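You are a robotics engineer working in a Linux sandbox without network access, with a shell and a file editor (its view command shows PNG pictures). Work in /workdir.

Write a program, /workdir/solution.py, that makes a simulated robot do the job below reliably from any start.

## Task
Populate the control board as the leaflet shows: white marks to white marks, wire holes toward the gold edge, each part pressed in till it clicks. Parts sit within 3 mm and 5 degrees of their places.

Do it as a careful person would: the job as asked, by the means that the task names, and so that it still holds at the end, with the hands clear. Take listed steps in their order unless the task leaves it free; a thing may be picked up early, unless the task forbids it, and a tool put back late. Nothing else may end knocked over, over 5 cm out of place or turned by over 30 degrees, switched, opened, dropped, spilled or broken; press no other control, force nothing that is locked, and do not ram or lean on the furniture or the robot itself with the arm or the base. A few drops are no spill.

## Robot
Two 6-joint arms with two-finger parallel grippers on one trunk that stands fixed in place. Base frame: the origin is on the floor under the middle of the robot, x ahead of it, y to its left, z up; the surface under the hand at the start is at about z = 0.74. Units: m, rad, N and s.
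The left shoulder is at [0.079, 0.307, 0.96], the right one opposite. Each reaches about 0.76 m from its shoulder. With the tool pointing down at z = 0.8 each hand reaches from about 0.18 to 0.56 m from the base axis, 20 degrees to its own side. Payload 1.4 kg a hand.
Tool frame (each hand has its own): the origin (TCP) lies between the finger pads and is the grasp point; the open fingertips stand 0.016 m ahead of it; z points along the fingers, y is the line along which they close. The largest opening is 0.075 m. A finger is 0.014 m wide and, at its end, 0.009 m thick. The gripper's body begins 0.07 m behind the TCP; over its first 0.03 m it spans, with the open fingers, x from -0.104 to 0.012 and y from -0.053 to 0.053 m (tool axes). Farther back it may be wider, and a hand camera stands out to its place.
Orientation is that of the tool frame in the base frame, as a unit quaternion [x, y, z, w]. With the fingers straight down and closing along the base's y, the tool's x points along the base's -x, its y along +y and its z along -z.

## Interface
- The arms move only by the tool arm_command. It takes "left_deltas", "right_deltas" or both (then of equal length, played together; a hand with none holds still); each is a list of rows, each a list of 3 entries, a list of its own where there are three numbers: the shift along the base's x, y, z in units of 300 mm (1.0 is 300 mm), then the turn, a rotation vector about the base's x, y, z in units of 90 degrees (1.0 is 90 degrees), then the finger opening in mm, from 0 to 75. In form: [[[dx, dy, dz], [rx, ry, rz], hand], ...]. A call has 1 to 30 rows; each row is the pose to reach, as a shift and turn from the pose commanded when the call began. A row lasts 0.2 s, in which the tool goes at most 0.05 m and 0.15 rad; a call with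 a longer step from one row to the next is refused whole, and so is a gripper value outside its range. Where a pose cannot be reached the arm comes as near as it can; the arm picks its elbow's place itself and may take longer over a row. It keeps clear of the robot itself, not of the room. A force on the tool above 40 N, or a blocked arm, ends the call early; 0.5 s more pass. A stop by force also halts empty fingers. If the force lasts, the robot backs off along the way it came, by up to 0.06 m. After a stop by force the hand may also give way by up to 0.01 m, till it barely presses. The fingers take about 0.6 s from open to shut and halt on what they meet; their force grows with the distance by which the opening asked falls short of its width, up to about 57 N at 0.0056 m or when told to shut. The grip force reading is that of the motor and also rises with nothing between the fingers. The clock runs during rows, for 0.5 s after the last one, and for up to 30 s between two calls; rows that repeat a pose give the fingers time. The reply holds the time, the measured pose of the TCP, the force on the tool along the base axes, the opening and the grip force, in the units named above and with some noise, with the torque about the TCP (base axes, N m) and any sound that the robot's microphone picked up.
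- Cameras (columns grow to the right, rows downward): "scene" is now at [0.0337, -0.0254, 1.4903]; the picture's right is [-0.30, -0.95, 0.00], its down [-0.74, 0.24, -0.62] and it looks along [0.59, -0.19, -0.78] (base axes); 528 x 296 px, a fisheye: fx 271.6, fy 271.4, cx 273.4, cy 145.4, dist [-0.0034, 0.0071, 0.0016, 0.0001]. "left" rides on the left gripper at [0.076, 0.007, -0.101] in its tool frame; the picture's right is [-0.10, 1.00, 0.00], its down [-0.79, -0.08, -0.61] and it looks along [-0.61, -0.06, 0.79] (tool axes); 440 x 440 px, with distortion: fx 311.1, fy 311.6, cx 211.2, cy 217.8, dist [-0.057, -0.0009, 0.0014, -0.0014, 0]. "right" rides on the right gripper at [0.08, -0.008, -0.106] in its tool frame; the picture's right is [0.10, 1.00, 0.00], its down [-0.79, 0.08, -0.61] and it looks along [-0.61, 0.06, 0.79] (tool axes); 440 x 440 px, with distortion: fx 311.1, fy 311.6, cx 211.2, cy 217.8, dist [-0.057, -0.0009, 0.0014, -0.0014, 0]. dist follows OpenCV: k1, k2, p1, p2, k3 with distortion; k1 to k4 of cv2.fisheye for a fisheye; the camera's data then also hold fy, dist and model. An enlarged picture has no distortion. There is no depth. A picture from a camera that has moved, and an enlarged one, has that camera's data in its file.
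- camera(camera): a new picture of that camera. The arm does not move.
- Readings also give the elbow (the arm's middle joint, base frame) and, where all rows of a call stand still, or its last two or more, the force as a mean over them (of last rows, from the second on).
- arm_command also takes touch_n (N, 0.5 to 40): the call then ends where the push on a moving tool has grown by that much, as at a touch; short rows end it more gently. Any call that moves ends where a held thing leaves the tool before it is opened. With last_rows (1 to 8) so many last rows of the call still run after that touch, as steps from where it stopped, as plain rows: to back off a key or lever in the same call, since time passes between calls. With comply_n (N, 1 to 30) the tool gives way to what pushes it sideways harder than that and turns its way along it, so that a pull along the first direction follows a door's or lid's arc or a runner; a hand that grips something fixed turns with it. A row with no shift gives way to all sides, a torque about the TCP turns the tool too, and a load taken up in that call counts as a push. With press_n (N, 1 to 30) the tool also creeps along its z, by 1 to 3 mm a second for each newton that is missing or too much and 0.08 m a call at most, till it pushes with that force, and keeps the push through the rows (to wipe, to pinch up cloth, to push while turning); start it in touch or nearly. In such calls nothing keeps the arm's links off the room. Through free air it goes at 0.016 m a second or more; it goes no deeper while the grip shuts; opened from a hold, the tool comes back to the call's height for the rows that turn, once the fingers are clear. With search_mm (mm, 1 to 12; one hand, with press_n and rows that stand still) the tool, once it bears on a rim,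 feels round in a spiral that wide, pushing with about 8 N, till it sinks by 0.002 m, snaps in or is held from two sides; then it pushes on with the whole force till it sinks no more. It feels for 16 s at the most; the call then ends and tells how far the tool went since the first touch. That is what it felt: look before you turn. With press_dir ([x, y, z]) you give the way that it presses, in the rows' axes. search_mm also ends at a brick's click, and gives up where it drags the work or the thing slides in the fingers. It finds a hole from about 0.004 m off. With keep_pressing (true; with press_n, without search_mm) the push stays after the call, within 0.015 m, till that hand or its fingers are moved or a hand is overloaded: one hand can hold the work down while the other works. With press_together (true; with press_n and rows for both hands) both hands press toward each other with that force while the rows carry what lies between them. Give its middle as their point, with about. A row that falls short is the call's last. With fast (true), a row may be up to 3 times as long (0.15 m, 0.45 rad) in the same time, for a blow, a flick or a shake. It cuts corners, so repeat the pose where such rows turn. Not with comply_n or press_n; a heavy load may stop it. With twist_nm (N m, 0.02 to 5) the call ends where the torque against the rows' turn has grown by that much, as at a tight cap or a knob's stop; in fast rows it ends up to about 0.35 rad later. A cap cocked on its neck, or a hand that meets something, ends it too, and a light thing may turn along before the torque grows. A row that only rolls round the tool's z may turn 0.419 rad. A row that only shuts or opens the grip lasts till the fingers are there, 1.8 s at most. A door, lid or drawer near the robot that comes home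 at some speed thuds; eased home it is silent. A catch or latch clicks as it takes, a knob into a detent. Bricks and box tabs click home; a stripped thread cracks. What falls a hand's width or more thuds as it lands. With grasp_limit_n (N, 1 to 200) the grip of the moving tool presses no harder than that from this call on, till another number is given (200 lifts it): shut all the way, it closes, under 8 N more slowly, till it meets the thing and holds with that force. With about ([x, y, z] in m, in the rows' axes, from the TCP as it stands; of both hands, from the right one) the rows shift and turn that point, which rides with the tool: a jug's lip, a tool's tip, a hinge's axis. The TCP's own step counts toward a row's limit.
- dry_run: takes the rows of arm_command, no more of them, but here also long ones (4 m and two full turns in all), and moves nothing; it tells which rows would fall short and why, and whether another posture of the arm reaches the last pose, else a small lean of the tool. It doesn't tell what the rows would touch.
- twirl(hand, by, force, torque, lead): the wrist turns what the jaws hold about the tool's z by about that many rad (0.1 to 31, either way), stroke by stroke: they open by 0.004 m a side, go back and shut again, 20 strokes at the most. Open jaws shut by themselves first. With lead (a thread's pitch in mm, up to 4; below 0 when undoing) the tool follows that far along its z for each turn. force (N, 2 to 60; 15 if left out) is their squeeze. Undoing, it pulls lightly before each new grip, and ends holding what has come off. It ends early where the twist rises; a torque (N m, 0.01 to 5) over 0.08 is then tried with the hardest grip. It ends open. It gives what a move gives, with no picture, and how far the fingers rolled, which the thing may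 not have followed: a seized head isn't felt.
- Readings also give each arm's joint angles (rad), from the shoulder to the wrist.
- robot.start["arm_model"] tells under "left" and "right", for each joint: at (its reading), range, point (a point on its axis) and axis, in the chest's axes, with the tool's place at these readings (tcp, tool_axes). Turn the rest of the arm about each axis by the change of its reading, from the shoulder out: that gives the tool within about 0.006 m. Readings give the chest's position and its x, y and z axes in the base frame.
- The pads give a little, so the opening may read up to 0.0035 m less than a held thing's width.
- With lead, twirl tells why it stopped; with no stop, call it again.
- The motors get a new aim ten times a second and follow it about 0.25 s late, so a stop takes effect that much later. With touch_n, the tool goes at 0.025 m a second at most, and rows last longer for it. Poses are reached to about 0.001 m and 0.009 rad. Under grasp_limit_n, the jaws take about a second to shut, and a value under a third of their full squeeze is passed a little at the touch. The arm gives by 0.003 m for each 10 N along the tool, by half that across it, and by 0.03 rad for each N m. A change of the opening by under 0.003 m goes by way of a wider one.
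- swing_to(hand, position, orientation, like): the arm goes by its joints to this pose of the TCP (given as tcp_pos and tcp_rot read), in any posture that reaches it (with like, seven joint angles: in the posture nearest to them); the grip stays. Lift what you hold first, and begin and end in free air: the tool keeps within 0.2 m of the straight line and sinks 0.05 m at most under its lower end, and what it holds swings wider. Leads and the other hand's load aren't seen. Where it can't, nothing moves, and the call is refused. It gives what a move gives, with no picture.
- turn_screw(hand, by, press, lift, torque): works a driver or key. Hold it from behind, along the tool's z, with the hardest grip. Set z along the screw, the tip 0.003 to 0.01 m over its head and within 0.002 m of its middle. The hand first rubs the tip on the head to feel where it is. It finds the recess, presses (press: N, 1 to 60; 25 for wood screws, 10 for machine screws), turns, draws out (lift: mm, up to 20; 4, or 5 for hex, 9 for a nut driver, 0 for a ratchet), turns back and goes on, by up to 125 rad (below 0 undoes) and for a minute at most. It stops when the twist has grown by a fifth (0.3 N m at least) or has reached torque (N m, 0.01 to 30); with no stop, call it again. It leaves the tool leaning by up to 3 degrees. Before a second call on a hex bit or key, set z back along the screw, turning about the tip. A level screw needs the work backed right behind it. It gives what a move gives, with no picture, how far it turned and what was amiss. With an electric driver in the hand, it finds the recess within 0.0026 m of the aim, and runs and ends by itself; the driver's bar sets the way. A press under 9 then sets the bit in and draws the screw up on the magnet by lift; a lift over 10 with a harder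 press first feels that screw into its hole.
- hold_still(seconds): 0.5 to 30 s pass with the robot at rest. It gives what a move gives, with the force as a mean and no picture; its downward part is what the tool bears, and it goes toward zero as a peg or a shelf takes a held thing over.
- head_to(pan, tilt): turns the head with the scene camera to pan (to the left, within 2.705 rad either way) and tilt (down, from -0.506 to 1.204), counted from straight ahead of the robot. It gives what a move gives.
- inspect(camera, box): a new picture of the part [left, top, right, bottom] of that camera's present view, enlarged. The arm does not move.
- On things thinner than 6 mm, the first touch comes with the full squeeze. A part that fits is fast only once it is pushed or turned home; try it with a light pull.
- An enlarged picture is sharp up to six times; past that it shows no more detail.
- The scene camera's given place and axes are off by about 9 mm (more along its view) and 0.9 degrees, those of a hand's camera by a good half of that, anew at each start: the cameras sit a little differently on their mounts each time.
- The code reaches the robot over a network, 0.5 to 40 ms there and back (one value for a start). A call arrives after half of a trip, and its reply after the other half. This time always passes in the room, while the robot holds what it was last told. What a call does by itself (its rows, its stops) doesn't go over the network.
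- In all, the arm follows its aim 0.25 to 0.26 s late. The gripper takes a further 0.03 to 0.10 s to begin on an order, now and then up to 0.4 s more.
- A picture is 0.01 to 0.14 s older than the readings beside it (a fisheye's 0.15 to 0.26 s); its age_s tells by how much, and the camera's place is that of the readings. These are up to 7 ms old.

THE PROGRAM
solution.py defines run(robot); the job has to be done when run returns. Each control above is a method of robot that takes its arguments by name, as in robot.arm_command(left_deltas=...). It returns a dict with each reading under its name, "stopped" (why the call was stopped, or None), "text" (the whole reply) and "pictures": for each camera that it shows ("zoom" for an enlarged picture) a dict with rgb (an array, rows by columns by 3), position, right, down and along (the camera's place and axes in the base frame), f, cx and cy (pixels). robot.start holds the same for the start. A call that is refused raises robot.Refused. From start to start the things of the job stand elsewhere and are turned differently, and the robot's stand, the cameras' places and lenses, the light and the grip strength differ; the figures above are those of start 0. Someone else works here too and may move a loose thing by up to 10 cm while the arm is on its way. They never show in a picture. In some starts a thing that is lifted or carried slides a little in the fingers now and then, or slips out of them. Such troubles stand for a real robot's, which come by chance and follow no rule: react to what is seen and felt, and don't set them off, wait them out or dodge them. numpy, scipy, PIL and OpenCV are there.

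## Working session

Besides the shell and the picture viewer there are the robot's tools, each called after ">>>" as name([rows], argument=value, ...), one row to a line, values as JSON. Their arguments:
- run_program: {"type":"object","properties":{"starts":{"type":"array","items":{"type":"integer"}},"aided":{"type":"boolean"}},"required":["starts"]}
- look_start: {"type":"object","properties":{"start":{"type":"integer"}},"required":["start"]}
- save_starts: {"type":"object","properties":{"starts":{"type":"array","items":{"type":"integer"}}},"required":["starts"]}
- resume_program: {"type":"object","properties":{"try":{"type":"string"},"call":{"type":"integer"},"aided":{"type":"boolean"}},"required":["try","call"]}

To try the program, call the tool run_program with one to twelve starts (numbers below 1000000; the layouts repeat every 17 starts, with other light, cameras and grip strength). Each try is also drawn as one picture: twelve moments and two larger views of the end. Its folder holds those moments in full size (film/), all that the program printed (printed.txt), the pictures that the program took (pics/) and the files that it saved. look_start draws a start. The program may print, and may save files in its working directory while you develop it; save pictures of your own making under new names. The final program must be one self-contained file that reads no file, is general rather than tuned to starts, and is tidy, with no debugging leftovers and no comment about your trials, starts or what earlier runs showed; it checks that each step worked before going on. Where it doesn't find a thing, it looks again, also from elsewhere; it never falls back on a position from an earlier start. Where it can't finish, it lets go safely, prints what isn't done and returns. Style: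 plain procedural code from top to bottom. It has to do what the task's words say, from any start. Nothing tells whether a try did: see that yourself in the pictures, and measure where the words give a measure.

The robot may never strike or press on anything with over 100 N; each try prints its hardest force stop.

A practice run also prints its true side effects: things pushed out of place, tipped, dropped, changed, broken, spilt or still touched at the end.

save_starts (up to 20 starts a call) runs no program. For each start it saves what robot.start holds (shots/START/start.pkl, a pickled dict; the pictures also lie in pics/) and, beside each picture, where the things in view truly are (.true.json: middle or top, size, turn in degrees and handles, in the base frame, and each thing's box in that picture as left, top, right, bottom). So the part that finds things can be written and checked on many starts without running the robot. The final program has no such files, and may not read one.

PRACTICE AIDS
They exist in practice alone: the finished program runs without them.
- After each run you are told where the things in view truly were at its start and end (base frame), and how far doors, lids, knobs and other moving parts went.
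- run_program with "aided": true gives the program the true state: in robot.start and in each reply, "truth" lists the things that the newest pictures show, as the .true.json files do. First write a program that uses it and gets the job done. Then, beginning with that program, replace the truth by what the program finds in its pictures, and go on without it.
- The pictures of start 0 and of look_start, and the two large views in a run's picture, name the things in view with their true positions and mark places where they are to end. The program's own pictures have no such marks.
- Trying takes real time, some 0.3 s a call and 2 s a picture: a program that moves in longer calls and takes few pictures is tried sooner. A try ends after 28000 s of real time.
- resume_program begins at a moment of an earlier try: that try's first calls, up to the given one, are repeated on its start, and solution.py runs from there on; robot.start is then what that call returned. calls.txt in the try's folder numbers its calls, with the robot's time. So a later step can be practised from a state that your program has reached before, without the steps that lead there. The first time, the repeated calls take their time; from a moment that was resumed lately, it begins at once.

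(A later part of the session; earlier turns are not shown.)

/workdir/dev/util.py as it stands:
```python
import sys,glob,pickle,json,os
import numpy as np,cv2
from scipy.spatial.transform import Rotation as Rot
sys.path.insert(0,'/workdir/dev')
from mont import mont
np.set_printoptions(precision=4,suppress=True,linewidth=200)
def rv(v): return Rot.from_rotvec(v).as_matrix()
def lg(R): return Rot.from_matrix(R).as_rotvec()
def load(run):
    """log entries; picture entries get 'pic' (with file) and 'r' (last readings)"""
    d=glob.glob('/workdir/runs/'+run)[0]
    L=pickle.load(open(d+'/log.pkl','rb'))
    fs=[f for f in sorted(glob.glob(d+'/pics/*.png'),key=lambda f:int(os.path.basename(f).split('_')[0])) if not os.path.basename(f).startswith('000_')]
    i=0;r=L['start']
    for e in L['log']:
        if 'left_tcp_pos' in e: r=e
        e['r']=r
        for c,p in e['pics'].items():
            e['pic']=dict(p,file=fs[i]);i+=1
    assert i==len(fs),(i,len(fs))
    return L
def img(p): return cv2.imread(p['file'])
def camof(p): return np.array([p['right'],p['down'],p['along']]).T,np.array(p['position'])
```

```bash
cd /workdir; cat src/40_room.py src/50_plan.py
```

```text
# ---------------------------------------------------------------- room for the gripper

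MAP_CORNER, MAP_CELLS = np.array([-0.5, -0.85]), (1000, 1700)


def along(corners, step):
    corners = np.array(corners, float)
    return np.vstack([np.linspace(a, b, int(np.ceil(norm(b - a) / step)), endpoint=False)
                      for a, b in zip(corners, corners[1:])] + [corners[-1:]])


def gripper_points():
    """Points on the gripper: x, y, z with the fingers shut, the finger they ride on, and which swollen map they use."""
    tips = [(x, y * s, z, s, 0) for x, z in along([(6.5, -12), (6.5, 15.5), (-7.5, 15.5), (-36, 1)], 4.7)
            for y in (1.5, 6.5, 11.5) for s in (1, -1)]
    roots = [(x, y * s, z, s, 1) for edge in ([(-40, -3), (-95, -48)], [(3, -20), (3, -70)]) for x, z in along(edge, 12)
             for y in (5, 12 - z / 5) for s in (1, -1)]
    body = [(x, y, -70, 0, 3) for x in np.linspace(-97, 5, 6) for y in (-46, -23, 0, 23, 46)]
    camera = [(x, y, z, 0, 3) for x, z in ((25, -112), (45, -112), (70, -106), (90, -103), (99, -115), (90, -133)) for y in (-10, 10)]
    wrist = [(x, y, z, 0, 3) for z in (-120, -160, -200) for x, y in ((-80, 0), (-8, 0), (-44, 36), (-44, -36))]
    return np.array(tips + roots + body + camera + wrist) * [0.001, 0.001, 0.001, 1, 1]


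GRIPPER = gripper_points()
SLACK = 0.035 * np.maximum(norm(GRIPPER[:, :3:2] - [0, 0.0155]) - 0.008, 0)


def map_heights(but=None):
    """Map the height of all that is known, but for one thing, swollen sideways by 2, 5, 8, ... mm."""
    heights = np.full(MAP_CELLS, -0.2, np.float32)
    heights[round((-0.152 - MAP_CORNER[0]) * 1000):] = TABLE
    things = S["fixed"] + S["loose"] + [{"name": name, "T": T} for name, T in [*SOCKETS.values(), ("trunk", S["base"])]]
    hulls = [apply(thing["T"], hull) for thing in things if thing is not but for hull in SHAPES[thing["name"]]["hulls"]]
    for hull in sorted(hulls, key=lambda hull: hull[:, 2].max()):
        cells = cv2.convexHull(np.int32((hull[:, 1::-1] - MAP_CORNER[::-1]) * 16000))
        cv2.fillConvexPoly(heights, cells, hull[:, 2].max(), shift=4)
    maps = [cv2.dilate(heights, np.ones((3, 3)))]
    for _ in range(5):
        maps.append(cv2.dilate(maps[-1], cv2.getStructuringElement(cv2.MORPH_ELLIPSE, (7, 7))))
    S["heights"] = np.array(maps)


def height_under(points, swell):
    cells = np.int32((points[..., :2] - MAP_CORNER) * 1000 + 0.5)
    return S["heights"].take((swell * MAP_CELLS[0] + cells[..., 0]) * MAP_CELLS[1] + cells[..., 1], mode="clip")


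def clearance(T, width, swell=0, slack=1):
    """How far the gripper at the poses T (n, 4, 4), with its fingers this far apart, stays over the bench."""
    local = np.c_[GRIPPER[:, :3], np.ones(len(GRIPPER)), GRIPPER[:, 3] / 2].astype(np.float32)
    frames = np.concatenate([T[:, :3], T[:, :3, 1:2] * np.reshape(width, (-1, 1, 1))], 2).astype(np.float32)
    points = local @ frames.transpose(0, 2, 1)
    return (points[..., 2] - slack * SLACK - height_under(points, GRIPPER[:, 4].astype(int) + swell)).min(1)


# ---------------------------------------------------------------- moving the arms

def play(q):
    """How far (rad) each motor's aim must be ahead of its joint to overcome the friction."""
    return np.array([2.7, 7.3 + 9 * np.sin(q[1]), 6.5, 3.7, 1.9, 3.6]) / 1000


def rows_to(hand, aims):
    start = forward(hand, S[hand]["aim"])[0]
    moves = [gap(start, forward(hand, aim)[0]) for aim in aims]
    return {hand + "_deltas": [[(d[3:] / 0.3).tolist(), (d[:3] / (np.pi / 2)).tolist(), S[hand]["opening"]] for d in moves]}


def command(hand, aims, **options):
    """Send the motors' aim through these joint angles; in a compliant call the robot adds no trim of its own."""
    reply = call("arm_command", **rows_to(hand, aims), **{"comply_n": 30, **options})
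    S[hand]["aim"] = joints(hand) if reply["stopped"] else aims[-1]
    return reply


def follow(hand, path, pace=0.032, free=True):
    """Lead the joints through these angles, ahead of them by their play; tells whether they got through.

    Unless the way is known to be free, the aim is remembered where it is, however far the arm stays behind it.
    """
    arm, q = S[hand], along([joints(hand), *path], 0.02)
    poses = [forward(hand, angles)[0] for angles in q]
    steps = np.array([np.zeros(6)] + [gap(A, B) for A, B in zip(poses, poses[1:])])
    time = np.cumsum(np.maximum(norm(steps[:, :3]) / 0.105, norm(steps[:, 3:]) / pace)) + 1e-9
    rows = np.arange(1, time[-1] + 3.2)
    paces = np.cumsum(np.minimum(1, 0.4 * np.minimum(rows, rows[::-1] - 0.6)))
    way = np.clip((arm["aim"] - q[0]) / play(q[0]), -1, 1)
    aims, last, lead = [], q[0], arm["aim"] - q[0]
    for row, t in enumerate(paces / paces[-1] * time[-1]):
        angles = np.array([np.interp(t, time, column) for column in q.T])
        moved = abs(angles - last) > 0.0011
        way, last = np.where(moved, np.sign(angles - last), way), np.where(moved, angles, last)
        lead = lead + (way * play(angles) - lead) * (0.7 if row + 1 < len(paces) else 1)
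        aims.append(angles + lead)
    for first in range(0, len(aims), 30):
        if command(hand, aims[first:first + 30])["stopped"]:
            return False
    if free:
        now = joints(hand)
        arm["aim"] = now + np.where(abs(now - q[0]) > 0.003, lead, np.clip(arm["aim"] - now, -play(now), play(now)))
    return True


def lifted(hand, q, level):
    """The joint angles with the tool raised to at least this level: straight up if it can, or else by the shoulder."""
    T = tool_at(hand, q)
    rise = max(0, level - T[2, 3])
    if room(hand, raised(T, rise)) > 0.02:
        return joints_for(hand, raised(T, rise))
    return q - np.eye(6)[1] * rise / max(0.2, norm((T[:3, 3] - apply(S[hand]["base"], [0.06, 0.3 * SIDE[hand], 0]))[:2]))


def path_clearance(hand, q):
    poses = np.array([tool_at(hand, angles) for angles in along(q, 0.05)])
    least = clearance(poses, S[hand]["opening"] / 1000, 2).min()
    if S[hand]["held"]:
        corners = apply(inv(S[hand]["held"]["grasp"]), SHAPES[S[hand]["held"]["name"]]["corners"][::3])
        points = corners @ poses[:, :3, :3].transpose(0, 2, 1) + poses[:, None, :3, 3]
        least = min(least, (points[..., 2] - height_under(points, 3)).min())
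    return least


def travel(hand, T, margin=0.012):
    """Go to T by the lowest clear way: up, across and down."""
    for _ in range(3):
        ends, paths = [joints(hand), joints_for(hand, T)], []
        lowest = min(tool(hand)[2, 3], T[2, 3])
        for level in lowest + np.arange(0, 0.2, 0.015):
            for between in ([], [np.array([ends[0][0] / 2 + ends[1][0] / 2, 0.4, 1.8, 1.2, 1.57, ends[0][5] / 2 + ends[1][5] / 2])]):
                path = [lifted(hand, q, level) for q in [ends[0], *between, ends[1]]]
                paths.append((path_clearance(hand, path), path))
                if paths[-1][0] > margin:
                    break
            if paths[-1][0] > margin:
                break
        if follow(hand, [*max(paths, key=lambda path: path[0])[1], ends[1]]):
            return True
    return False


def glide(hand, T, pace=0.015, free=True):
    """Go straight from where the tool is measured to T."""
    start = tool(hand)
    return follow(hand, [joints_for(hand, nudge(start, share * gap(start, T))) for share in (0.25, 0.5, 0.75, 1)], pace, free)


def settle(hand, T, tolerance=0.0005, tries=6):
    """Correct the tool's pose till it is measured at T; gives how far off it remains."""
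    for _ in range(tries):
        miss = gap(tool(hand), T)
        if norm(miss * [0, 0, 0, 1, 1, 0.5]) < tolerance and norm(miss[:3]) < 25 * tolerance:
            break
        glide(hand, T)
    return norm(gap(tool(hand), T)[3:5])


def set_fingers(hand, millimetres, **options):
    S[hand]["opening"] = float(np.clip(millimetres, 0, 75))
    return command(hand, [S[hand]["aim"]], **options)


def park(hand):
    """Take the arm aside, out of the other's way and out of the scene camera's view of the table."""
    side = SIDE[hand]
    q = backward(hand, pose([0.14, side * 0.56, 1.0]) @ turn(Z, side * 75) @ DOWN)
    if norm(joints(hand) - q) > 0.15:
        if "heights" in S:
            travel(hand, tool_at(hand, q))
        else:
            follow(hand, [q])


# ---------------------------------------------------------------- grasps
# A grasp is the tool's pose in the part's frame.

# The boxes on which the fingers may lie (mm): the axes along which they may close, the box's size, the height of its
# middle, its turn about x (degrees) and what it costs to use it.
GRIPS = {"long chip": [((0, 1), (15.8, 51.6, 6), 7, 0, 0)], "short chip": [((0, 1), (15.8, 36.4, 6), 7, 0, 0)],
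         "capacitor": [((0,), (18, 18, 16), 23, 0, 0), ((0,), (18, 18, 16), 26, 0, 0), ((0,), (18, 18, 16), 34, 0, 0.1)],
         "relay": [((0, 1), (21, 28, 24), 17.5, 0, 0)],
         "fuse": [((0, 1), (6, 19, 9), 15.5, 0, 0), ((1,), (6, 20, 19), 10, 90, 1),
                  ((1,), (6, 26, 8), 10, 50, 3), ((1,), (6, 26, 8), 10, -50, 3)],
         "grey plug": [((0, 1), (15, 22.3, 15), 14.5, 0, 0)], "green plug": [((0, 1), (15, 32.5, 15), 14.5, 0, 0)],
         "spacer": [((0,), (12, 12, 17.8), 12.9, 0, 0)], "display": [((0, 1), (28, 62, 9), 6.1, 0, 0)]}
PAD = np.array([(x, 0, z) for x in np.linspace(-7.5, 6.5, 15) for z in np.linspace(0.5, 15.5, 16)])
REGRASP = 3


@functools.cache
def grasps_of(name):
    """All grasps of a part, with their widths and how much worse each is than a deep one."""
    found = []
    for axes, size, height, twist, flaw in GRIPS.get(name) or GRIPS[kind(name)]:
        for axis, quarter in itertools.product(axes, range(4)):
            closing = np.eye(3)[axis]
            down = rot(closing * quarter * np.pi / 2) @ -Z
            extent = abs(down @ size)
            for sign, tilt, share in itertools.product((1, -1), range(-55, 56, 5), (1, 0.75, 0.6)):
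                depth, z = share * min(extent - 0.6, 16), rot(closing * np.radians(tilt)) @ down
                if name in ROUND and quarter % 2 and depth < extent / 2 + 2:
                    continue
                R = np.c_[np.cross(sign * closing, z), sign * closing, z]
                pad = PAD @ R.T
                sunk = pad @ down - (pad @ down).max() + depth
                shift = down * (sunk[sunk > 0].mean() - extent / 2) - pad[sunk > 0].mean(0)
                found.append((at(0, 0, height) @ turn(X, twist) @ pose(shift / 1000, R), size[axis] / 1000,
                              flaw + (1.5 + 3 * (extent < 7 and kind(name) == "fuse")) * (1 - share) + 0.4 * (size[axis] > 35)))
    return [np.array(column) for column in zip(*found)]


def alike(name, T, grasped):
    """The poses (..., k, 4, 4) that look the same as T, as far as that makes a difference to a grasp or a placing."""
    step = 15 if name in ROUND else 360 if grasped else SYMMETRY.get(kind(name), 360)
    return np.asarray(T)[..., None, :, :] @ np.array([turn(Z, degrees) for degrees in range(0, 360, step)])


def tightness(T, widths):
    """0 where the gripper has room to spare, 1 where it has little, 4 where it barely fits, and else infinite."""
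    costs, tight = np.zeros(len(T)), np.arange(len(T))
    for cost, less, swell, slack in ((1, 0, 1, 1), (4, 0, 0, 1), (np.inf, 0.0035, 0, 0)):
        tight = tight[clearance(T[tight], widths[tight] - less, swell, slack) < 0.0002]
        costs[tight] = cost
    return costs


def pose_costs(hand, poses, grasps, widths, exact=False):
    """What it costs (n, m) to hold a part at each of the poses with each of the grasps; infinite where it can't be."""
    up = poses[:, 2, :3]
    costs = np.full((len(poses), len(grasps)), np.inf)
    i, j = np.nonzero((abs(up @ grasps[:, :3, 1].T) < 0.2) & (up @ grasps[:, :3, 2].T < -0.5))
    T = poses[i] @ grasps[j]
    free = np.minimum(room(hand, T), room(hand, raised(T, 0.03)) + 0.02)
    i, j, T, free = (values[free > 0.04] for values in (i, j, T, free))
    for first in range(0, len(T), 4000):
        k = slice(first, first + 4000)
        costs[i[k], j[k]] = (0.8 * tightness(T[k], widths[j[k]]) + 1.5 * (1 + T[k, 2, 2]) + 20 * T[k, 2, 1] ** 2
                             + (2 + exact) * np.maximum(0, 1 - free[k] / 0.3) ** 2)
    return costs


def blade_angle(grasps):
    """How far (degrees) a held part's underside points from along the fingers toward the camera's side."""
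    return np.degrees(np.arctan2(-grasps[..., 2, 0], -grasps[..., 2, 2]))


def can_pivot(name, grasps):
    pad = grasps[..., :3, 3] + 0.0125 * grasps[..., :3, 2]
    return (kind(name) == "fuse") & (abs(blade_angle(grasps) - 80) < 46) & (abs(grasps[..., 1, 1]) > 0.9) & (pad[..., 2] > 0.012)


def after_pivot(hand, goal):
    """The cost of seating a fuse after a pivot, and the best angle of its blades."""
    grasps, widths, flaws = grasps_of("fuse")
    costs = pose_costs(hand, alike("fuse", goal, False), grasps, widths, True).min(0) + flaws
    costs[(abs(blade_angle(grasps) - 25) > 21) | (widths < 0.01)] = np.inf
    return costs.min(), blade_angle(grasps[costs.argmin()])


def seating_costs(hand, name, goal, grasps, widths):
    """What it costs to seat a part from each grasp, with a pivot in the fingers where that helps."""
    costs = pose_costs(hand, alike(name, goal, False), grasps, widths, True).min(0)
    if can_pivot(name, grasps).any():
        costs = np.where(can_pivot(name, grasps), np.minimum(costs, 1 + after_pivot(hand, goal)[0]), costs)
    return costs


def layovers(name, up):
    """Poses in which a part can rest on free table to be gripped anew; up is its present upward axis."""
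    body, faces = SHAPES[name], RESTS[kind(name)]
    spots = np.array([(x, y, TABLE) for x in np.arange(-0.1, 0.24, 0.02) for y in np.arange(-0.5, 0.5, 0.02)])
    ring = np.array([(r * np.cos(a), r * np.sin(a), 0) for r in np.linspace(0, body["radius"], 4) for a in np.arange(16) * np.pi / 8])
    spots = spots[(abs(height_under(spots[:, None] + ring, 4) - TABLE) < 0.001).all(1)]
    crowd = (height_under(spots[:, None] + ring * 0.07 / body["radius"], 5) > TABLE + 0.001).mean(1)
    chosen = []
    for spot in spots[np.argsort(crowd + 1.5 * abs(spots[:, 1] - S["base"][1, 3]) + 2 * abs(spots[:, 0] - S["base"][0, 3] - 0.42))]:
        if len(chosen) < 20 and all(norm(spot - other) > 0.07 for other in chosen):
            chosen.append(spot)
    if name == "capacitor":
        faces = (3,)
    elif resting(name, faces[0])[2, :3] @ up > 0.7 or kind(name) == "fuse" and abs(up[0]) > 0.7:
        faces = faces[:1]
    return np.array([pose(spot) @ turn(Z, yaw) @ resting(name, face) for spot in chosen for face in faces
                     for yaw in range(0, 360, 360 if name in ROUND and face in (0, 5) else 30)])


def leaning(name, T):
    """The poses (..., k, 4, 4) in which a part may be let go to come to rest at T: a capacitor may lean on an end."""
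    leans = [np.eye(4)] + [at(0, -9, end) @ turn(X, degrees * (1 if end else -1)) @ at(0, 9, -end)
                           for end in (0, 46) for degrees in (15, 30, 42) if name == "capacitor"]
    return np.asarray(T)[..., None, :, :] @ np.array(leans)


def holding_costs(hand, name, poses, grasps, widths):
    poses = alike(name, poses, True)
    return pose_costs(hand, poses.reshape(-1, 4, 4), grasps, widths).reshape(*poses.shape[:2], -1).min(1)


def ways_on(name, goal, up):
    """Layovers, the cost of finishing from each, and for each hand the cost of finishing from each grasp."""
    grasps, widths, flaws = grasps_of(name)
    stops = layovers(name, up)
    holding = np.array([holding_costs(hand, name, stops, grasps, widths) for hand in SIDE])
    onward = np.array([seating_costs(hand, name, goal, grasps, widths) for hand in SIDE])
    for _ in range(3):
        rest = REGRASP + (holding + (onward + flaws)[:, None]).min((0, 2))
        onward = np.minimum(onward, (holding + rest[:, None]).min(1))
    return stops, rest, onward


def toppling_costs(name, grasps):
    """What it costs to lay a capacitor down from a grasp that doesn't let it lie level; other parts can't be."""
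    slant = np.minimum(abs(blade_angle(grasps) + 38), abs(blade_angle(grasps) - 142))
    return np.where((slant < 41) & (name == "capacitor"), REGRASP + 0.5 + slant / 30, np.inf)


def reachable(hand, T):
    """Ask the robot whether the arm would get to T without meeting its own body."""
    start, q = forward(hand, joints(hand))[0], joints_for(hand, T)
    path = [*np.linspace(joints(hand), lifted(hand, q, 0.2), 6)[1:], lifted(hand, q, T[2, 3] + 0.04), q]
    moves = [gap(start, forward(hand, angles)[0]) for angles in path]
    rows = [[(d[3:] / 0.3).tolist(), (d[:3] / (np.pi / 2)).tolist(), S[hand]["opening"]] for d in moves]
    return f"{len(rows)} (" not in call("dry_run", **{hand + "_deltas": rows})["text"]


def grasp_choices(thing, goal):
    """The ways to take a loose part on toward its goal, the best first: cost, hand, the tool's pose and the width."""
    name = thing["name"]
    map_heights(but=thing)
    grasps, widths, flaws = grasps_of(name)
    poses = alike(name, thing["T"], True)
    picking = np.array([pose_costs(hand, poses, grasps, widths) + flaws for hand in SIDE])
    onward = np.array([seating_costs(hand, name, goal, grasps, widths) for hand in SIDE])
    costs = picking + np.minimum(onward, toppling_costs(name, grasps))[:, None]
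    if costs.min() > REGRASP + 1 + 3 * (name == "capacitor"):
        costs = np.minimum(costs, picking + ways_on(name, goal, thing["T"][2, :3])[2][:, None])
    order = np.unravel_index(np.argsort(costs, axis=None)[:40], costs.shape)
    return [(costs[h, k, g], list(SIDE)[h], poses[k] @ grasps[g], widths[g]) for h, k, g in zip(*order) if costs[h, k, g] < np.inf]
```

```bash
cd /workdir; cat src/60_pick.py src/70_seat.py src/80_run.py dev/hook.py dev/lg.py
```

```text
# ---------------------------------------------------------------- taking a part

NEARBY = np.diag([0.008, 0.008, 0.1, 0.003, 0.003, 0.0015]) ** 2


def look_over():
    """One sharp picture of the whole bench from the head, with both arms out of the way."""
    for hand in SIDE:
        park(hand)
    return stitched([zoom("scene", [x, y, TABLE], 0.19) for x in (-0.03, 0.21) for y in (-0.42, -0.14, 0.14, 0.42)])


def seen_from_hand(hand, thing):
    """How the hand's camera finds a loose part moved from where it was noted (a shift and a turn about z), or None."""
    name, point = thing["name"], middle_of(thing)
    view = zoom(hand, point, SHAPES[name]["radius"] + 0.02)
    view["screens"] = finger_screens(hand) + screens([other for other in S["loose"] + S["fixed"] if other is not thing])
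    spun = lambda degrees: pose(point) @ turn(Z, degrees) @ pose(-point)
    score, T = locate(view, name, point, 0.009, [spun(degrees) @ thing["T"] for degrees in (0, -12, 12)], NEARBY)
    if kind(name) in ("chip", "plug"):
        other, U = locate(view, name, point, 0.009, [spun(180) @ thing["T"]], NEARBY)
        score, T = (other, U) if other > score + 0.04 else (score, T)
    yaw = 0 if name in ROUND and abs(T[2, 2]) > 0.9 else np.degrees(gap(thing["T"], T)[2])
    dbg("seen", name, score=score, shift=(apply(T, SHAPES[name]["middle"]) - point) * 1e3, yaw=yaw, draw=(view, name, T))
    return pose(apply(T, SHAPES[name]["middle"]) - point) @ spun(yaw) if score > 0.62 else None


def tip_height(T):
    return apply(T, [[-0.0075, 0, 0.0155], [0.0065, 0, 0.0155]])[:, 2].min() - TABLE


def lower(hand, T, force=7):
    """Go down to T unless something is touched on the way; gives the height left."""
    for _ in range(2):
        before = tool(hand)[2, 3]
        stopped = glide(hand, T, 0.004, touch_n=force)["stopped"]
        if not stopped or tool(hand)[2, 3] - T[2, 3] < 0.005 or before - tool(hand)[2, 3] < 0.001:
            break
    return tool(hand)[2, 3] - T[2, 3]


def holds(hand):
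    """Whether the fingers still stand as far apart as the part is wide."""
    return -0.0045 < S["now"][hand + "_finger_gap"] - S[hand]["held"]["width"] < 0.0025


def pick(hand, thing, T, width):
    """Grip a loose part with the tool at T and lift it; tells whether the hand holds it."""
    name, top = thing["name"], apply(thing["T"], SHAPES[thing["name"]]["corners"])[:, 2].max() - TABLE
    spare = {0: 9, 1: 5}.get(tightness(T[None], np.array([width]))[0], 3)
    above = top - tip_height(T)
    set_fingers(hand, 1000 * width + 25)
    if not travel(hand, raised(T, above + 0.025)):
        return False
    moved = seen_from_hand(hand, thing)
    if moved is None:
        return False
    if norm(apply(moved, middle_of(thing)) - middle_of(thing)) > 0.009 or norm(rotvec(moved[:3, :3])) > 0.2:
        thing["T"] = raised(moved @ thing["T"], thing["T"][2, 3] - (moved @ thing["T"])[2, 3])
        return False
    spot, height, T = moved @ thing["T"], tip_height(T), moved @ T
    S[hand]["opening"] = min(75, 1000 * width + spare)
    glide(hand, raised(T, above + 0.004))
    settle(hand, raised(T, above + 0.004), 0.0002 * spare)
    if height < 0.008 and clearance(T[None], width, 0, 0)[0] > tip_height(T) - 0.001:
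        left = lower(hand, raised(T, -height - 0.004)) - 0.004
        dbg("table", left=left * 1e3)
        if abs(left) < 0.0035:
            spot, T = raised(spot, left), raised(T, left)
        glide(hand, T)
    else:
        lower(hand, T)
    dbg("down", miss=gap(T, tool(hand)) * 1e3)
    if tool(hand)[2, 3] - T[2, 3] < min(0.004, above / 2):
        set_fingers(hand, 0, grasp_limit_n=200)
        grasp = inv(spot) @ tool(hand)
        grasp = pose(grasp[:3, 3] - grasp[:3, 1] * (grasp[:3, 1] @ (grasp[:3, 3] - SHAPES[name]["middle"])), (inv(spot) @ T)[:3, :3])
        S[hand]["held"] = {"name": name, "grasp": grasp, "width": width}
        dbg("shut", gap=S["now"][hand + "_finger_gap"] * 1e3, width=width * 1e3)
        if not holds(hand):
            let_go(hand)
    glide(hand, raised(tool(hand), 0.035), 0.008)
    return bool(S[hand]["held"]) and holds(hand)


def let_go(hand, spare=5):
    set_fingers(hand, 1000 * S["now"][hand + "_finger_gap"] + spare + 1)
    S[hand]["held"] = None


def measure_grasp(hand):
    """Measure in a picture how the part lies in the fingers; gives how well the picture bears it out."""
    held = S[hand]["held"]
    body, prior = SHAPES[held["name"]], inv(held["grasp"])
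    view = zoom(hand, apply(tool(hand) @ prior, body["middle"]), body["radius"] + 0.008)
    view["T"] = S[hand]["mount"]
    view["screens"] = [(finger, inv(tool(hand)) @ T, margin) for finger, T, margin in finger_screens(hand)]
    doubt, fits = np.diag([0.015, 0.15, 0.015, 0.004, 0.0006, 0.004]) ** 2, []
    for pitch, x, z in itertools.product((0, -15, 15), (0, -4, 4), (0, 4)):
        start = at(x, 0, 10 + z) @ turn(Y, pitch) @ at(0, 0, -10) @ prior
        T, cover, score = fit_shape(view, body, start, doubt, (6, 3, 2, 1), prior)
        d = gap(prior, T)
        fits.append((score - 0.01 * np.sqrt(d @ np.linalg.solve(doubt, d)), T))
    score, T = max(fits, key=lambda fit: fit[0])
    dbg("grasp", score=score, change=gap(prior, T) * 1e3, draw=(view, held["name"], T))
    held["grasp"] = inv(T)
    return score


def held_pose(hand):
    return tool(hand) @ inv(S[hand]["held"]["grasp"])


def put_down(hand, goal):
    """Set the held part on the table where it can best be gripped anew; gives the thing as it should lie, or None."""
    held = S[hand]["held"]
    name = held["name"]
    stops, rest, _ = ways_on(name, goal, held_pose(hand)[2, :3])
    poses = alike(name, leaning(name, stops), False)
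    costs = pose_costs(hand, poses.reshape(-1, 4, 4), held["grasp"][None], np.array([held["width"]])).reshape(poses.shape[:3])
    costs += rest[:, None, None] + 2 * abs(poses[..., 2, 2]) * (name == "capacitor")
    for index in np.argsort(costs, axis=None)[:20]:
        choice = np.unravel_index(index, costs.shape)
        T = poses[choice] @ held["grasp"]
        if costs[choice] < np.inf and reachable(hand, T):
            break
    else:
        return None
    dbg("layover", cost=costs[choice], at=stops[choice[0]][:3, 3] * 1e3, lean=choice[1])
    if not travel(hand, raised(T, 0.012)) or not holds(hand):
        return None
    left = lower(hand, raised(T, -0.005), 4)
    dbg("set down", left=left * 1e3 - 5)
    let_go(hand, 6)
    glide(hand, raised(tool(hand), 0.03), 0.008)
    return {"name": name, "T": stops[choice[0]]}


# ---------------------------------------------------------------- seating a part

def entry_height(name):
    """How far over its seat a part is clear of its socket."""
    return 0.0145 if name == "capacitor" else 0.006 if kind(name) in ("chip", "relay") else 0.008


def seating_pose(hand, goal):
    """The goal as it suits the held part best, or None if it can't be seated from this grasp."""
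    held = S[hand]["held"]
    poses = alike(held["name"], goal, False)
    if held["name"] in ROUND:
        twist = np.degrees(np.arctan2(held["grasp"][1, 1], held["grasp"][0, 1]))
        poses = poses @ turn(Z, -twist)
    costs = pose_costs(hand, poses, held["grasp"][None], np.array([held["width"]]), True)[:, 0]
    return poses[costs.argmin()] if costs.min() < np.inf else None


def insert(hand, goal):
    held = S[hand]["held"]
    name = held["name"]
    entry = entry_height(name)
    travel(hand, raised(goal @ held["grasp"], entry + 0.008))
    dbg("board", ok=sight_board(hand, apply(goal, SHAPES[name]["middle"]) * [0.8, 0.8, 0], 0.06))
    measure_grasp(hand)
    T = goal @ held["grasp"]
    dbg("settled", off=settle(hand, raised(T, entry + 0.002), 0.0003) * 1e3, miss=gap(raised(T, entry + 0.002), tool(hand)) * 1e3)
    truth_check(hand, goal)
    left = lower(hand, raised(T, -0.002), 6)
    dbg("lowered", left=left * 1e3 - 2, miss=gap(T, tool(hand)) * 1e3, sound=sounds())
    truth_check(hand, goal)
    for force in (8, 15, 25):
        command(hand, [np.zeros(6)] * 5, press_n=force, press_dir=[0, 0, -1])
        dbg("pressed", force=force, miss=gap(T, tool(hand)) * 1e3, felt=np.array(S["now"][hand + "_ft_force"]), sound=sounds())
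        if sounds():
            break
    let_go(hand)
    glide(hand, raised(tool(hand), 0.03), 0.008)
    truth_check(hand, goal, name)
    return True


# ---------------------------------------------------------------- the job

def prepare(robot):
    """Find the board and all that is on the bench, and calibrate both arms; tells whether that worked."""
    set_up(robot)
    for hand in SIDE:
        park(hand)
    S["base"] = find_board()
    if S["base"] is None:
        return False
    for hand in SIDE:
        S[hand]["base"] = S["base"]
    view = look_over()
    leaflet = find_leaflet(view)
    S["fixed"] += [{"name": "leaflet", "T": leaflet}] * (leaflet is not None)
    S["fixed"] += survey(view, ["capacitor rack", "fuse rack"])
    S["loose"] = survey(view, [step[0] for step in JOB])
    map_heights()
    for hand in SIDE:
        if not learn_arm(hand):
            return False
        park(hand)
        dbg("learnt", hand, n=len(S[hand]["views"]), fit=S[hand]["fit"] * 1e3)
    S["base"] = pose(np.mean([apply(S[hand]["base"], CHEST) for hand in SIDE], 0) - CHEST)
    return True


def place(name, goal):
    for attempt in range(5):
        choices = sorted([(*choice, thing) for thing in S["loose"] if thing["name"] == name
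                          for choice in grasp_choices(thing, goal)], key=lambda choice: choice[0])
        for cost, hand, T, width, thing in choices:
            if reachable(hand, T):
                break
        else:
            return False
        dbg("choice", hand, cost=cost, tilt=np.degrees(np.arctan2(T[2, 0], -T[2, 2])), width=width * 1e3)
        map_heights()
        park("left" if hand == "right" else "right")
        map_heights(but=thing)
        if not pick(hand, thing, T, width):
            continue
        S["loose"] = [other for other in S["loose"] if other is not thing]
        seat = seating_pose(hand, goal)
        if seat is not None:
            return insert(hand, seat)
        thing = put_down(hand, goal)
        if thing:
            S["loose"].append(thing)
    return False


def run(robot):
    if not prepare(robot):
        print("Not done: the board could not be seen well enough to work on it.")
        return
    for name, socket_name, seat in JOB:
        goal = SOCKETS[socket_name][1] @ seat
        dbg("=====", name)
        if skip(name):
            continue
        if place(name, goal):
            S["fixed"].append({"name": name, "T": goal})

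# ======== development logging (not part of the final program)
import pickle, time, os, traceback
LOG = []
_call = call
def call(name, **k):
    t = time.time()
    r = _call(name, **k)
    e = {a: b for a, b in r.items() if a != "pictures"}
    e["pics"] = {c: {a: b for a, b in p.items() if a != "rgb"} for c, p in r.get("pictures", {}).items()}
    e.update(name=name, args=k, real=time.time() - t, n=len(LOG) + 1, tag=S.get("tag"), scene=S["scene"],
             arms={h: {a: (b.copy() if hasattr(b, "copy") else b) for a, b in S[h].items() if a != "views"} for h in SIDE if h in S})
    LOG.append(e)
    return r
def note(**k):
    LOG[-1].setdefault("note", {}).update(k)
def snapshot():
    return pickle.dumps({k: v for k, v in S.items() if k not in ("robot", "now")})
_run = run
def run(robot):
    np.set_printoptions(precision=2, suppress=True, linewidth=200)
    try:
        _run(robot)
    except Exception:
        print(traceback.format_exc())
    finally:
        pickle.dump({"start": {a: b for a, b in robot.start.items() if a != "pictures"}, "log": LOG, "S": snapshot()}, open("log.pkl", "wb"))
SHOTS = []
def dbg(tag, *a, draw=None, **k):
    def f(v): return "%.2f" % v if isinstance(v, (float, np.floating)) else str(np.round(v, 1)) if isinstance(v, np.ndarray) else str(v)
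    line = " ".join([str(len(LOG)), tag, *map(str, a), *(n + "=" + f(v) for n, v in k.items())])
    if draw is not None:
        view, name, T = draw
        im = cv2.resize(np.ascontiguousarray(view["rgb"][..., ::-1]), None, fx=1.5, fy=1.5)
        for p in project(view, outline(view, SHAPES[name], T)[0]): cv2.circle(im, tuple(np.int32(((p + 0.5) * 1.5 - 0.5) * 16).tolist()), 12, (0, 0, 255), -1, cv2.LINE_AA, 4)
        cv2.imwrite("d%04d_%s.jpg" % (len(LOG), tag), im)
    open("dbg.txt", "a").write(line + "\n")
def sounds():
    return [l for l in S["now"]["text"].split("\n") if "sound" in l.lower() or "click" in l.lower() or "thud" in l.lower()]
def truth_check(hand, goal, name=None):
    if "truth" not in S["robot"].start: return
    est = goal if name else held_pose(hand); name = name or S[hand]["held"]["name"]
    call("camera", camera=hand); tr = LOG[-1].get("truth", [])
    B = np.r_[np.round((-S["base"][:2, 3] - [0.34, 0.02]) / 0.05) * 0.05 + [0.34, 0.02], 0.756]; m = apply(est, SHAPES[name]["middle"])
    t = min(tr, key=lambda t: norm(np.array(t["centre"]) - B - m), default=None)
    if t: dbg("   truth", t["name"], off_est=(np.array(t["centre"]) - B - m) * 1e3, off_goal=(np.array(t["centre"]) - B - apply(goal, SHAPES[name]["middle"])) * 1e3, yaw=t.get("yaw"))
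def skip(name): return kind(name) in SKIP
SKIP = ["fuse", "spacer", "display", "plug", "relay"]
exec(open('/workdir/dev/vis.py').read())
def rawload(run): return pickle.load(open(glob.glob('/workdir/runs/'+run)[0]+'/log.pkl','rb'))
def trace(run,a,b):
    L=rawload(run)['log']; prev={}
    for e in L:
        if 'left_tcp_pos' in e:
            for h in SIDE:
                k=h+'_deltas'
                if k in e['args'] and e['name']=='arm_command' and a<=e['n']<=b:
                    r=e['args'][k]; d=np.array(r[-1][0])*300; got=(np.array(e[h+'_tcp_pos'])-prev[h])*1e3
                    extra=[l for l in e['text'].split('\n') if not any(l.startswith(x) for x in('time','left','right','chest','head'))]
                    print(e['n'],h[0],'t=%.1f'%e['time'],'rows',len(r),'asked',np.round(d,1),'got',np.round(got,1),'F',e[h+'_ft_force'],'gap %.1f'%(e[h+'_finger_gap']*1e3),{x:y for x,y in e['args'].items() if x!=k} or '',' | '.join(x[:150] for x in extra))
                prev[h]=np.array(e[h+'_tcp_pos'])
if __name__=='__main__': trace(sys.argv[1],int(sys.argv[2]),int(sys.argv[3]))
```

```bash
cd /workdir; cat dev/exp7.py dev/vis.py dev/mont.py dev/show.py; ls runs/014* runs/019*; ls runs; cat runs/014*/dbg.txt | head -120
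```

```text
def run(robot):
    set_up(robot)
    for hand in SIDE: park(hand)
    hand = "right"
    T = pose([0.38, -0.08, 0.86]) @ turn(Z, 20) @ DOWN
    follow(hand, [backward(hand, raised(T, 0.03)), backward(hand, T)])
    q0 = joints(hand)
    def go(tag, d, rows=1):
        a = S[hand]["aim"]
        command(hand, [a + np.array(d) / 1000 * (i + 1) / rows for i in range(rows)])
        dbg(tag, d=d, q=np.round((joints(hand) - q0) * 1e3).astype(int), o=np.round((S[hand]["aim"] - joints(hand)) * 1e3).astype(int))
    for i in range(8): go("tiny", [0, 0, 0, 0.05 * (-1) ** i, 0, 0])
    for j, step in ((3, 2.5), (2, 3.5), (1, 5), (0, 2)):
        for s in (1, -1):
            for i in range(9): go("j%d" % j, (np.eye(6)[j] * s * step).tolist())
exec(open('/workdir/dev/util.py').read())
for f in sorted(glob.glob('/workdir/src/*.py')): exec(compile(open(f).read(),f,'exec'))
from show import pick
def viewof(e,T=None):
    p=e['pic']; return {'rgb':np.ascontiguousarray(img(p)[...,::-1]),'f':p['f'],'c':np.array([p['cx'],p['cy']]),'T':e['note']['T'] if T is None else T}
def draw(v,items,k=2,gain=1.0):
    im=cv2.resize(np.uint8(np.clip(255*(v['rgb'][...,::-1]/255.)**(1/gain),0,255)),None,fx=k,fy=k,interpolation=cv2.INTER_CUBIC)
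    for i,(b,T) in enumerate(items):
        P,n,_=outline(v,b,T)
        for p in project(v,P): cv2.circle(im,tuple(np.int32(((p+0.5)*k-0.5)*16)),16*k//2,[(0,0,255),(255,0,255),(255,255,0)][i%3],-1,cv2.LINE_AA,4)
    return im
def fit_dims(build,p,obs,free,steps=(4,2,2,1,1),doubt=None,verbose=True,sig=1.0):
    """obs: list of [view,T]; build(p)->list of solids. poses are refitted per view under doubt"""
    p=dict(p); p0=dict(p); prior=[o[1] for o in obs]
    for step in steps:
        sol=build(p); b=shape(*sol); V=np.vstack([s[0] for s in sol])
        # barycentric coordinates of the samples on vertex pairs
        E=b['edges'];pts=E[:,0]*1e3;dirs=E[:,1]; own=np.repeat(np.arange(len(sol)),[len(s[0]) for s in sol])
        ij=np.zeros((len(pts),2),int);tt=np.zeros(len(pts))
        cnt=[len(shape(s)['edges']) for s in sol]; eo=np.repeat(np.arange(len(sol)),cnt)
        for n in range(len(pts)):
            idx=np.flatnonzero(own==eo[n]);d=V[idx]-pts[n];s=d@dirs[n];on=norm(d-s[:,None]*dirs[n])<1e-3
            i=idx[on][s[on].argmin()];j=idx[on][s[on].argmax()];ij[n]=i,j;tt[n]=-s[on].min()/(s[on].max()-s[on].min())
        D=[]
        for k in free:
            dV=(np.vstack([s[0] for s in build(dict(p,**{k:p[k]+0.01}))])-V)/0.01*1e-3
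            D.append(dV[ij[:,0]]*(1-tt[:,None])+dV[ij[:,1]]*tt[:,None])
        D=np.stack(D,-1); M=[]
        for v,T in obs:
            P,N,idx=outline(v,b,T)
            if len(P)<10: M.append(None);continue
            off,st=edges_near(v,project(v,P),N,step); J=(N[:,:,None]*pixel_slopes(v,P,T[:3,3])).sum(1)
            M.append((off,st,J,np.einsum('na,nak->nk',J[:,3:]@T[:3,:3],D[idx])))
        nf=len(free);x=np.zeros(nf+6*len(obs));W=np.linalg.inv(doubt)
        for width in step*np.array([3,2.5,2,1.5,1.2,1,.8,.8]):
            H=np.zeros((len(x),)*2);g=np.zeros(len(x));H[:nf,:nf]=np.eye(nf)/sig**2;g[:nf]=-(np.array([p[k]-p0[k] for k in free])+x[:nf])/sig**2
            sc=[]
            for i,m in enumerate(M):
                sl=np.r_[:nf,nf+6*i:nf+6*i+6];H[np.ix_(sl[nf:],sl[nf:])]+=W;g[sl[nf:]]-=W@(gap(prior[i],obs[i][1])+x[sl[nf:]])
                if m is None: continue
                off,st,J,K=m;A=np.c_[K,J];miss=off-(A@x[sl])[:,None];like=st*np.exp(-.5*(miss/width)**2)
                tr=0.2*like*like.max(1,keepdims=True)/(like.sum(1,keepdims=True)+.05)/(0.8*step)**2
                H[np.ix_(sl,sl)]+=A.T@(A*tr.sum(1,keepdims=True));g[sl]+=A.T@(tr*miss).sum(1);sc.append((st*np.exp(-.5*(miss/1.5/step)**2)).max(1).mean())
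            x+=np.linalg.solve(H,g)
        for k,d in zip(free,x): p[k]+=d
        for i,o in enumerate(obs): o[1]=nudge(o[1],x[nf+6*i:nf+6*i+6])
    sd=np.sqrt(np.diag(np.linalg.inv(H)))
    if verbose: print(' '.join('%s=%.2f(%.2f)'%(k,p[k],s) for k,s in zip(free,sd)),'| n',len(obs),'score %.2f'%np.mean(sc))
    return p
import sys,cv2,numpy as np,glob,os
def mont(files,out,cols=3,size=528,label=True):
    ims=[]
    for f in files:
        im=cv2.imread(f) if isinstance(f,str) else f
        s=size/max(im.shape[:2]); im=cv2.resize(im,None,fx=s,fy=s,interpolation=cv2.INTER_CUBIC if s>1 else cv2.INTER_AREA)
        c=np.zeros((size,size,3),np.uint8); c[:im.shape[0],:im.shape[1]]=im[:size,:size]
        if label and isinstance(f,str): cv2.putText(c,os.path.basename(f)[:-4],(3,14),0,0.5,(0,0,255),1)
        ims.append(c)
    while len(ims)%cols: ims.append(ims[0]*0)
    cv2.imwrite(out,np.vstack([np.hstack(ims[i:i+cols]) for i in range(0,len(ims),cols)]))
if __name__=='__main__':
    run=glob.glob(f'/workdir/runs/{int(sys.argv[1]):03d}_*')[0]
    cols=int(sys.argv[2]);size=int(sys.argv[3])
    fs=[]
    for n in sys.argv[4:]: fs+=sorted(glob.glob(f'{run}/pics/{int(n):03d}_*.png'))
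    mont(fs,'/workdir/tmp/a.png',cols,size)
import sys
exec(open('/workdir/dev/util.py').read())
def pick(run,tag,idx=None):
    L=load(run); E=[e for e in L['log'] if 'pic' in e and e['tag'] and tag in e['tag']]
    return [E[i] for i in idx if i<len(E)] if idx is not None else E
if __name__=='__main__':
    fs=[]
    for a in sys.argv[4:]:
        tag,_,idx=a.partition(':')
        E=pick(sys.argv[1],tag,[int(i) for i in idx.split(',')] if idx else None); print(tag,len(E))
        fs+=[e['pic']['file'] for e in E]
    mont(fs,'/workdir/tmp/a.png',int(sys.argv[2]),int(sys.argv[3]))
runs/014_start11:
calls.txt
d0060_seen.jpg
d0069_grasp.jpg
d0089_seen.jpg
d0104_seen.jpg
d0120_seen.jpg
d0138_seen.jpg
d0156_seen.jpg
d0168_grasp.jpg
d0188_seen.jpg
d0201_seen.jpg
d0214_seen.jpg
d0218_seen.jpg
d0233_seen.jpg
d0248_grasp.jpg
d0267_seen.jpg
d0281_seen.jpg
d0285_seen.jpg
d0302_seen.jpg
d0319_seen.jpg
d0323_seen.jpg
d0340_seen.jpg
d0362_seen.jpg
d0380_seen.jpg
d0398_seen.jpg
d0409_grasp.jpg
dbg.txt
film
film.png
log.pkl
pics
printed.txt
solution.py

runs/014_start7:
calls.txt
d0060_seen.jpg
d0077_seen.jpg
d0094_seen.jpg
d0108_seen.jpg
d0126_seen.jpg
d0138_grasp.jpg
d0178_seen.jpg
d0188_seen.jpg
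d0203_seen.jpg
d0207_seen.jpg
d0217_grasp.jpg
d0244_seen.jpg
d0259_seen.jpg
d0263_seen.jpg
d0275_grasp.jpg
d0297_seen.jpg
d0304_grasp.jpg
dbg.txt
film
film.png
log.pkl
pics
printed.txt
solution.py

runs/019_start23:
calls.txt
dbg.txt
film
film.png
log.pkl
pics
printed.txt
solution.py
002_start1
003_start15
004_start15
005_start0
005_start1
005_start2
005_start3
005_start4
005_start5
005_start6
005_start7
005_start8
006_start10
006_start11
006_start12
006_start13
006_start14
006_start15
006_start16
006_start9
007_start10
007_start13
007_start15
007_start6
008_start15
009_start15
010_start0
010_start10
011_start6
012_start23
013_start6
014_start11
014_start7
015_start23
016_start23
017_start1
017_start11
017_start23
017_start6
018_start1
018_start23
019_start23
34 learnt left n=10 fit=[ -1.1   8.1   5.7  22.3 -20.2   1.7  -0.8  -0.1   0.6   4.8  -3.1  -0.5   4.4 -15.8   0.9  -0.5  -6.6  -3. ]
56 learnt right n=10 fit=[ 10.4  11.6   6.3  26.2  67.1  12.9   1.7  -6.2  -1.   -3.8   8.5   2.4   3.4 -12.7   9.7  -2.2  -6.9  -0.1]
56 ===== long chip
57 choice left cost=1.71 tilt=10.00 width=15.80
60 seen long chip score=0.90 shift=[-0.3 -1.2  1. ] yaw=-0.53
63 table left=-0.50
64 down miss=[-0.4  3.8 -1.  -2.  -0.1 -1.4]
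65 shut gap=14.90 width=15.80
68 board ok=True
69 grasp score=0.92 change=[ 7.6 14.6  3.2 -0.5 -0.1 -2. ]
75 settled off=1.62 miss=[ 1.8 -1.7  1.5  0.4 -1.6 -0.1]
76    truth long chip off_est=[-0.4  0.5 -2.4] off_goal=[ 0.  -1.   5.5] yaw=-90.00
78 lowered left=5.72 miss=[-1.7 -4.8  1.4  0.8 -0.9  5.7] sound=[]
79    truth long chip off_est=[-0.9 -0.1 -1.3] off_goal=[ 0.  -1.   4.5] yaw=-90.00
80 pressed force=8 miss=[ 0.3 -5.9  1.2  0.2 -0.9  5.1] felt=[-0.2  0.6  7.2] sound=[]
81 pressed force=15 miss=[ 9.3 -9.8 -0.8  0.7 -0.3  0.8] felt=[-2.7 -0.9 12.1] sound=[]
82 pressed force=25 miss=[ 18.2 -15.6  -2.9   0.5  -0.5  -0.1] felt=[-3.9 -1.8 20.7] sound=[]
85    truth long chip off_est=[ 0.  -0.   0.5] off_goal=[ 0.  -0.   0.5] yaw=-90.00
85 ===== short chip
86 choice left cost=0.57 tilt=10.00 width=15.80
89 seen short chip score=0.90 shift=[-0.4  1.8  1.3] yaw=1.17
91 table left=-0.76
92 down miss=[ 8.1 17.3 -1.2 -4.4  1.7 -4. ]
93 shut gap=14.80 width=15.80
95 layover cost=3.40 at=[ 80. 220. -16.] lean=0
98 set down left=-0.67
101 choice left cost=0.38 tilt=0.00 width=15.80
104 seen short chip score=0.92 shift=[ 1.  -0.4  1.7] yaw=0.04
107 table left=-0.08
108 down miss=[-2.4 -9.  -0.4  3.5 -1.2 -5.8]
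109 shut gap=14.90 width=15.80
111 layover cost=3.38 at=[ 80. 220. -16.] lean=0
114 set down left=1.53
117 choice left cost=0.38 tilt=0.00 width=15.80
120 seen short chip score=0.92 shift=[ 2.  -1.   1.6] yaw=0.07
126 table left=0.43
127 down miss=[ 3.5 10.7 -0.8 -5.1  1.8 -5. ]
128 shut gap=14.90 width=15.80
130 layover cost=3.38 at=[ 80. 220. -16.] lean=0
132 set down left=-1.14
135 choice left cost=0.38 tilt=0.00 width=15.80
138 seen short chip score=0.91 shift=[-4.5  0.4  0.5] yaw=0.28
143 table left=0.86
144 down miss=[ 2.7  7.9 -0.5 -0.4 -0.3 -2.6]
145 shut gap=15.00 width=15.80
147 layover cost=3.38 at=[ 80. 220. -16.] lean=0
150 set down left=1.17
153 choice left cost=0.38 tilt=0.00 width=15.80
156 seen short chip score=0.90 shift=[-5.4 -0.5 -0.3] yaw=-0.10
162 table left=12.27
163 down miss=[ 2.2  6.  -1.9  0.7 -0.2  1.9]
164 shut gap=14.60 width=15.80
167 board ok=True
168 grasp score=0.87 change=[ 1.8 22.4  0.2  2.   0.2 -2. ]
174 settled off=1.03 miss=[ -7.3 -11.4   1.9  -1.    0.1  -1.8]
175    truth short chip off_est=[ 0.8 -1.  -2.7] off_goal=[ 0.  -1.   3.5] yaw=-90.00
176 lowered left=6.15 miss=[ -8.8 -12.6   1.9  -0.7  -0.3   6.1] sound=[]
177    truth short chip off_est=[ 0.5 -0.6 -2.7] off_goal=[ 0.  -1.   3.5] yaw=-90.00
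178 pressed force=8 miss=[ -7.3 -11.4  -0.1  -1.5  -0.5   5.4] felt=[-0.2  1.9  7.6] sound=[]
179 pressed force=15 miss=[ -4.5 -11.7   2.   -1.5  -0.1   4.2] felt=[-1.8  2.3 10.6] sound=[]
180 pressed force=25 miss=[  9.7 -15.5   4.3  -1.3   0.7  -0.3] felt=[-3.6  3.4 19.4] sound=[]
183    truth short chip off_est=[ 0.   0.  -0.5] off_goal=[ 0.   0.  -0.5] yaw=-89.00
183 ===== capacitor
184 choice right cost=3.87 tilt=35.00 width=18.00
188 seen capacitor score=0.82 shift=[-1.2  0.2 -1.4] yaw=0
196 down miss=[ -2.1 -16.4   2.    1.6  -0.7   6.6]
198 choice right cost=3.87 tilt=35.00 width=18.00
201 seen capacitor score=0.84 shift=[-1.3 -1.7 -1.1] yaw=0
203 down miss=[ 3.4  8.8 -0.1 -3.   1.  -0.1]
204 shut gap=16.10 width=18.00
206 layover cost=4.79 at=[223.1 -20.   -6.9] lean=1
208 set down left=-0.72
211 choice right cost=0.92 tilt=-35.00 width=18.00
214 seen capacitor score=0.81 shift=[ 9.   0.5 -0.7] yaw=0.12
215 choice right cost=0.92 tilt=-35.00 width=18.00
218 seen capacitor score=0.83 shift=[-0.4 -0.4 -1.9] yaw=0.17
221 table left=2.64
222 down miss=[ 0.2 -7.7 -0.1  0.4  0.7 -5.7]
223 shut gap=16.50 width=18.00
225 layover cost=4.19 at=[ 231.6 -360.    -6.9] lean=0
227 set down left=-0.23
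230 choice right cost=0.92 tilt=-35.00 width=18.00
233 seen capacitor score=0.86 shift=[-5.7  6.5 -1.6] yaw=0.42
242 table left=1.67
243 down miss=[ 4.9  2.   0.3 -3.1 -0.2 -5.1]
244 shut gap=16.40 width=18.00
247 board ok=True
248 grasp score=0.77 change=[ 0.5 16.1  0.1 -2.6 -0.3 -6.3]
254 settled off=0.15 miss=[ 2.4 -0.2  0.3  0.1 -0.1  0.5]
255    truth round blue capacitor off_est=[-2.1  0.1 -2. ] off_goal=[-2.   0.1 15. ] yaw=-90.00
256 lowered left=12.39 miss=[ 32.  -18.5   1.1   3.9   7.3  12.4] sound=[]
257    truth round blue capacitor off_est=[-1.   0.5  0.3] off_goal=[ 3.   8.1 13. ] yaw=-90.00
258 pressed force=8 miss=[ 40.5 -16.9   2.8   3.9   9.2  11.5] felt=[-1.9 -4.1  6.9] sound=[]
259 pressed force=15 miss=[64.  -2.7  6.8  4.8 11.4 10.1] felt=[-3.9 -7.6 13.1] sound=[]
260 pressed force=25 miss=[86.9  4.8  9.3  5.8 14.8  7.4] felt=[ -4.  -13.7  20.5] sound=[]
263    truth round blue capacitor off_est=[ 4.  11.1  8. ] off_goal=[ 4.  11.1  8. ] yaw=-90.00
263 ===== capacitor
264 choice right cost=3.87 tilt=35.00 width=18.00
267 seen capacitor score=0.83 shift=[ 1.6 -0.8 -0.1] yaw=0
269 down miss=[-9.1 12.5 -2.1 -0.3 -1.1  0.4]
270 shut gap=16.20 width=18.00
272 layover cost=4.79 at=[ 231.6 -360.    -6.9] lean=1
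275 set down left=-1.87
278 choice right cost=0.92 tilt=-35.00 width=18.00
281 seen capacitor score=0.86 shift=[ 2.   8.9 -0.7] yaw=-1.61
282 choice right cost=0.92 tilt=-35.00 width=18.00
285 seen capacitor score=0.86 shift=[ 0.6 -0.3  0.1] yaw=-0.04
289 table left=1.84
290 down miss=[ 6.2  8.   3.3 -1.4  1.3 -5.7]
291 shut gap=16.40 width=18.00
293 layover cost=4.19 at=[ 231.6 -360.    -6.9] lean=0
296 set down left=12.41
299 choice right cost=0.92 tilt=-35.00 width=18.00
302 seen capacitor score=0.87 shift=[ 1.  -2.5  0.4] yaw=-0.49
306 table left=1.84
307 down miss=[ 3.8 10.3 -2.  -0.   1.5 -6.3]
308 shut gap=16.50 width=18.00
310 layover cost=4.53 at=[ 231.6 -360.    -6.9] lean=1
313 set down left=22.70
316 choice right cost=0.92 tilt=-35.00 width=18.00
```

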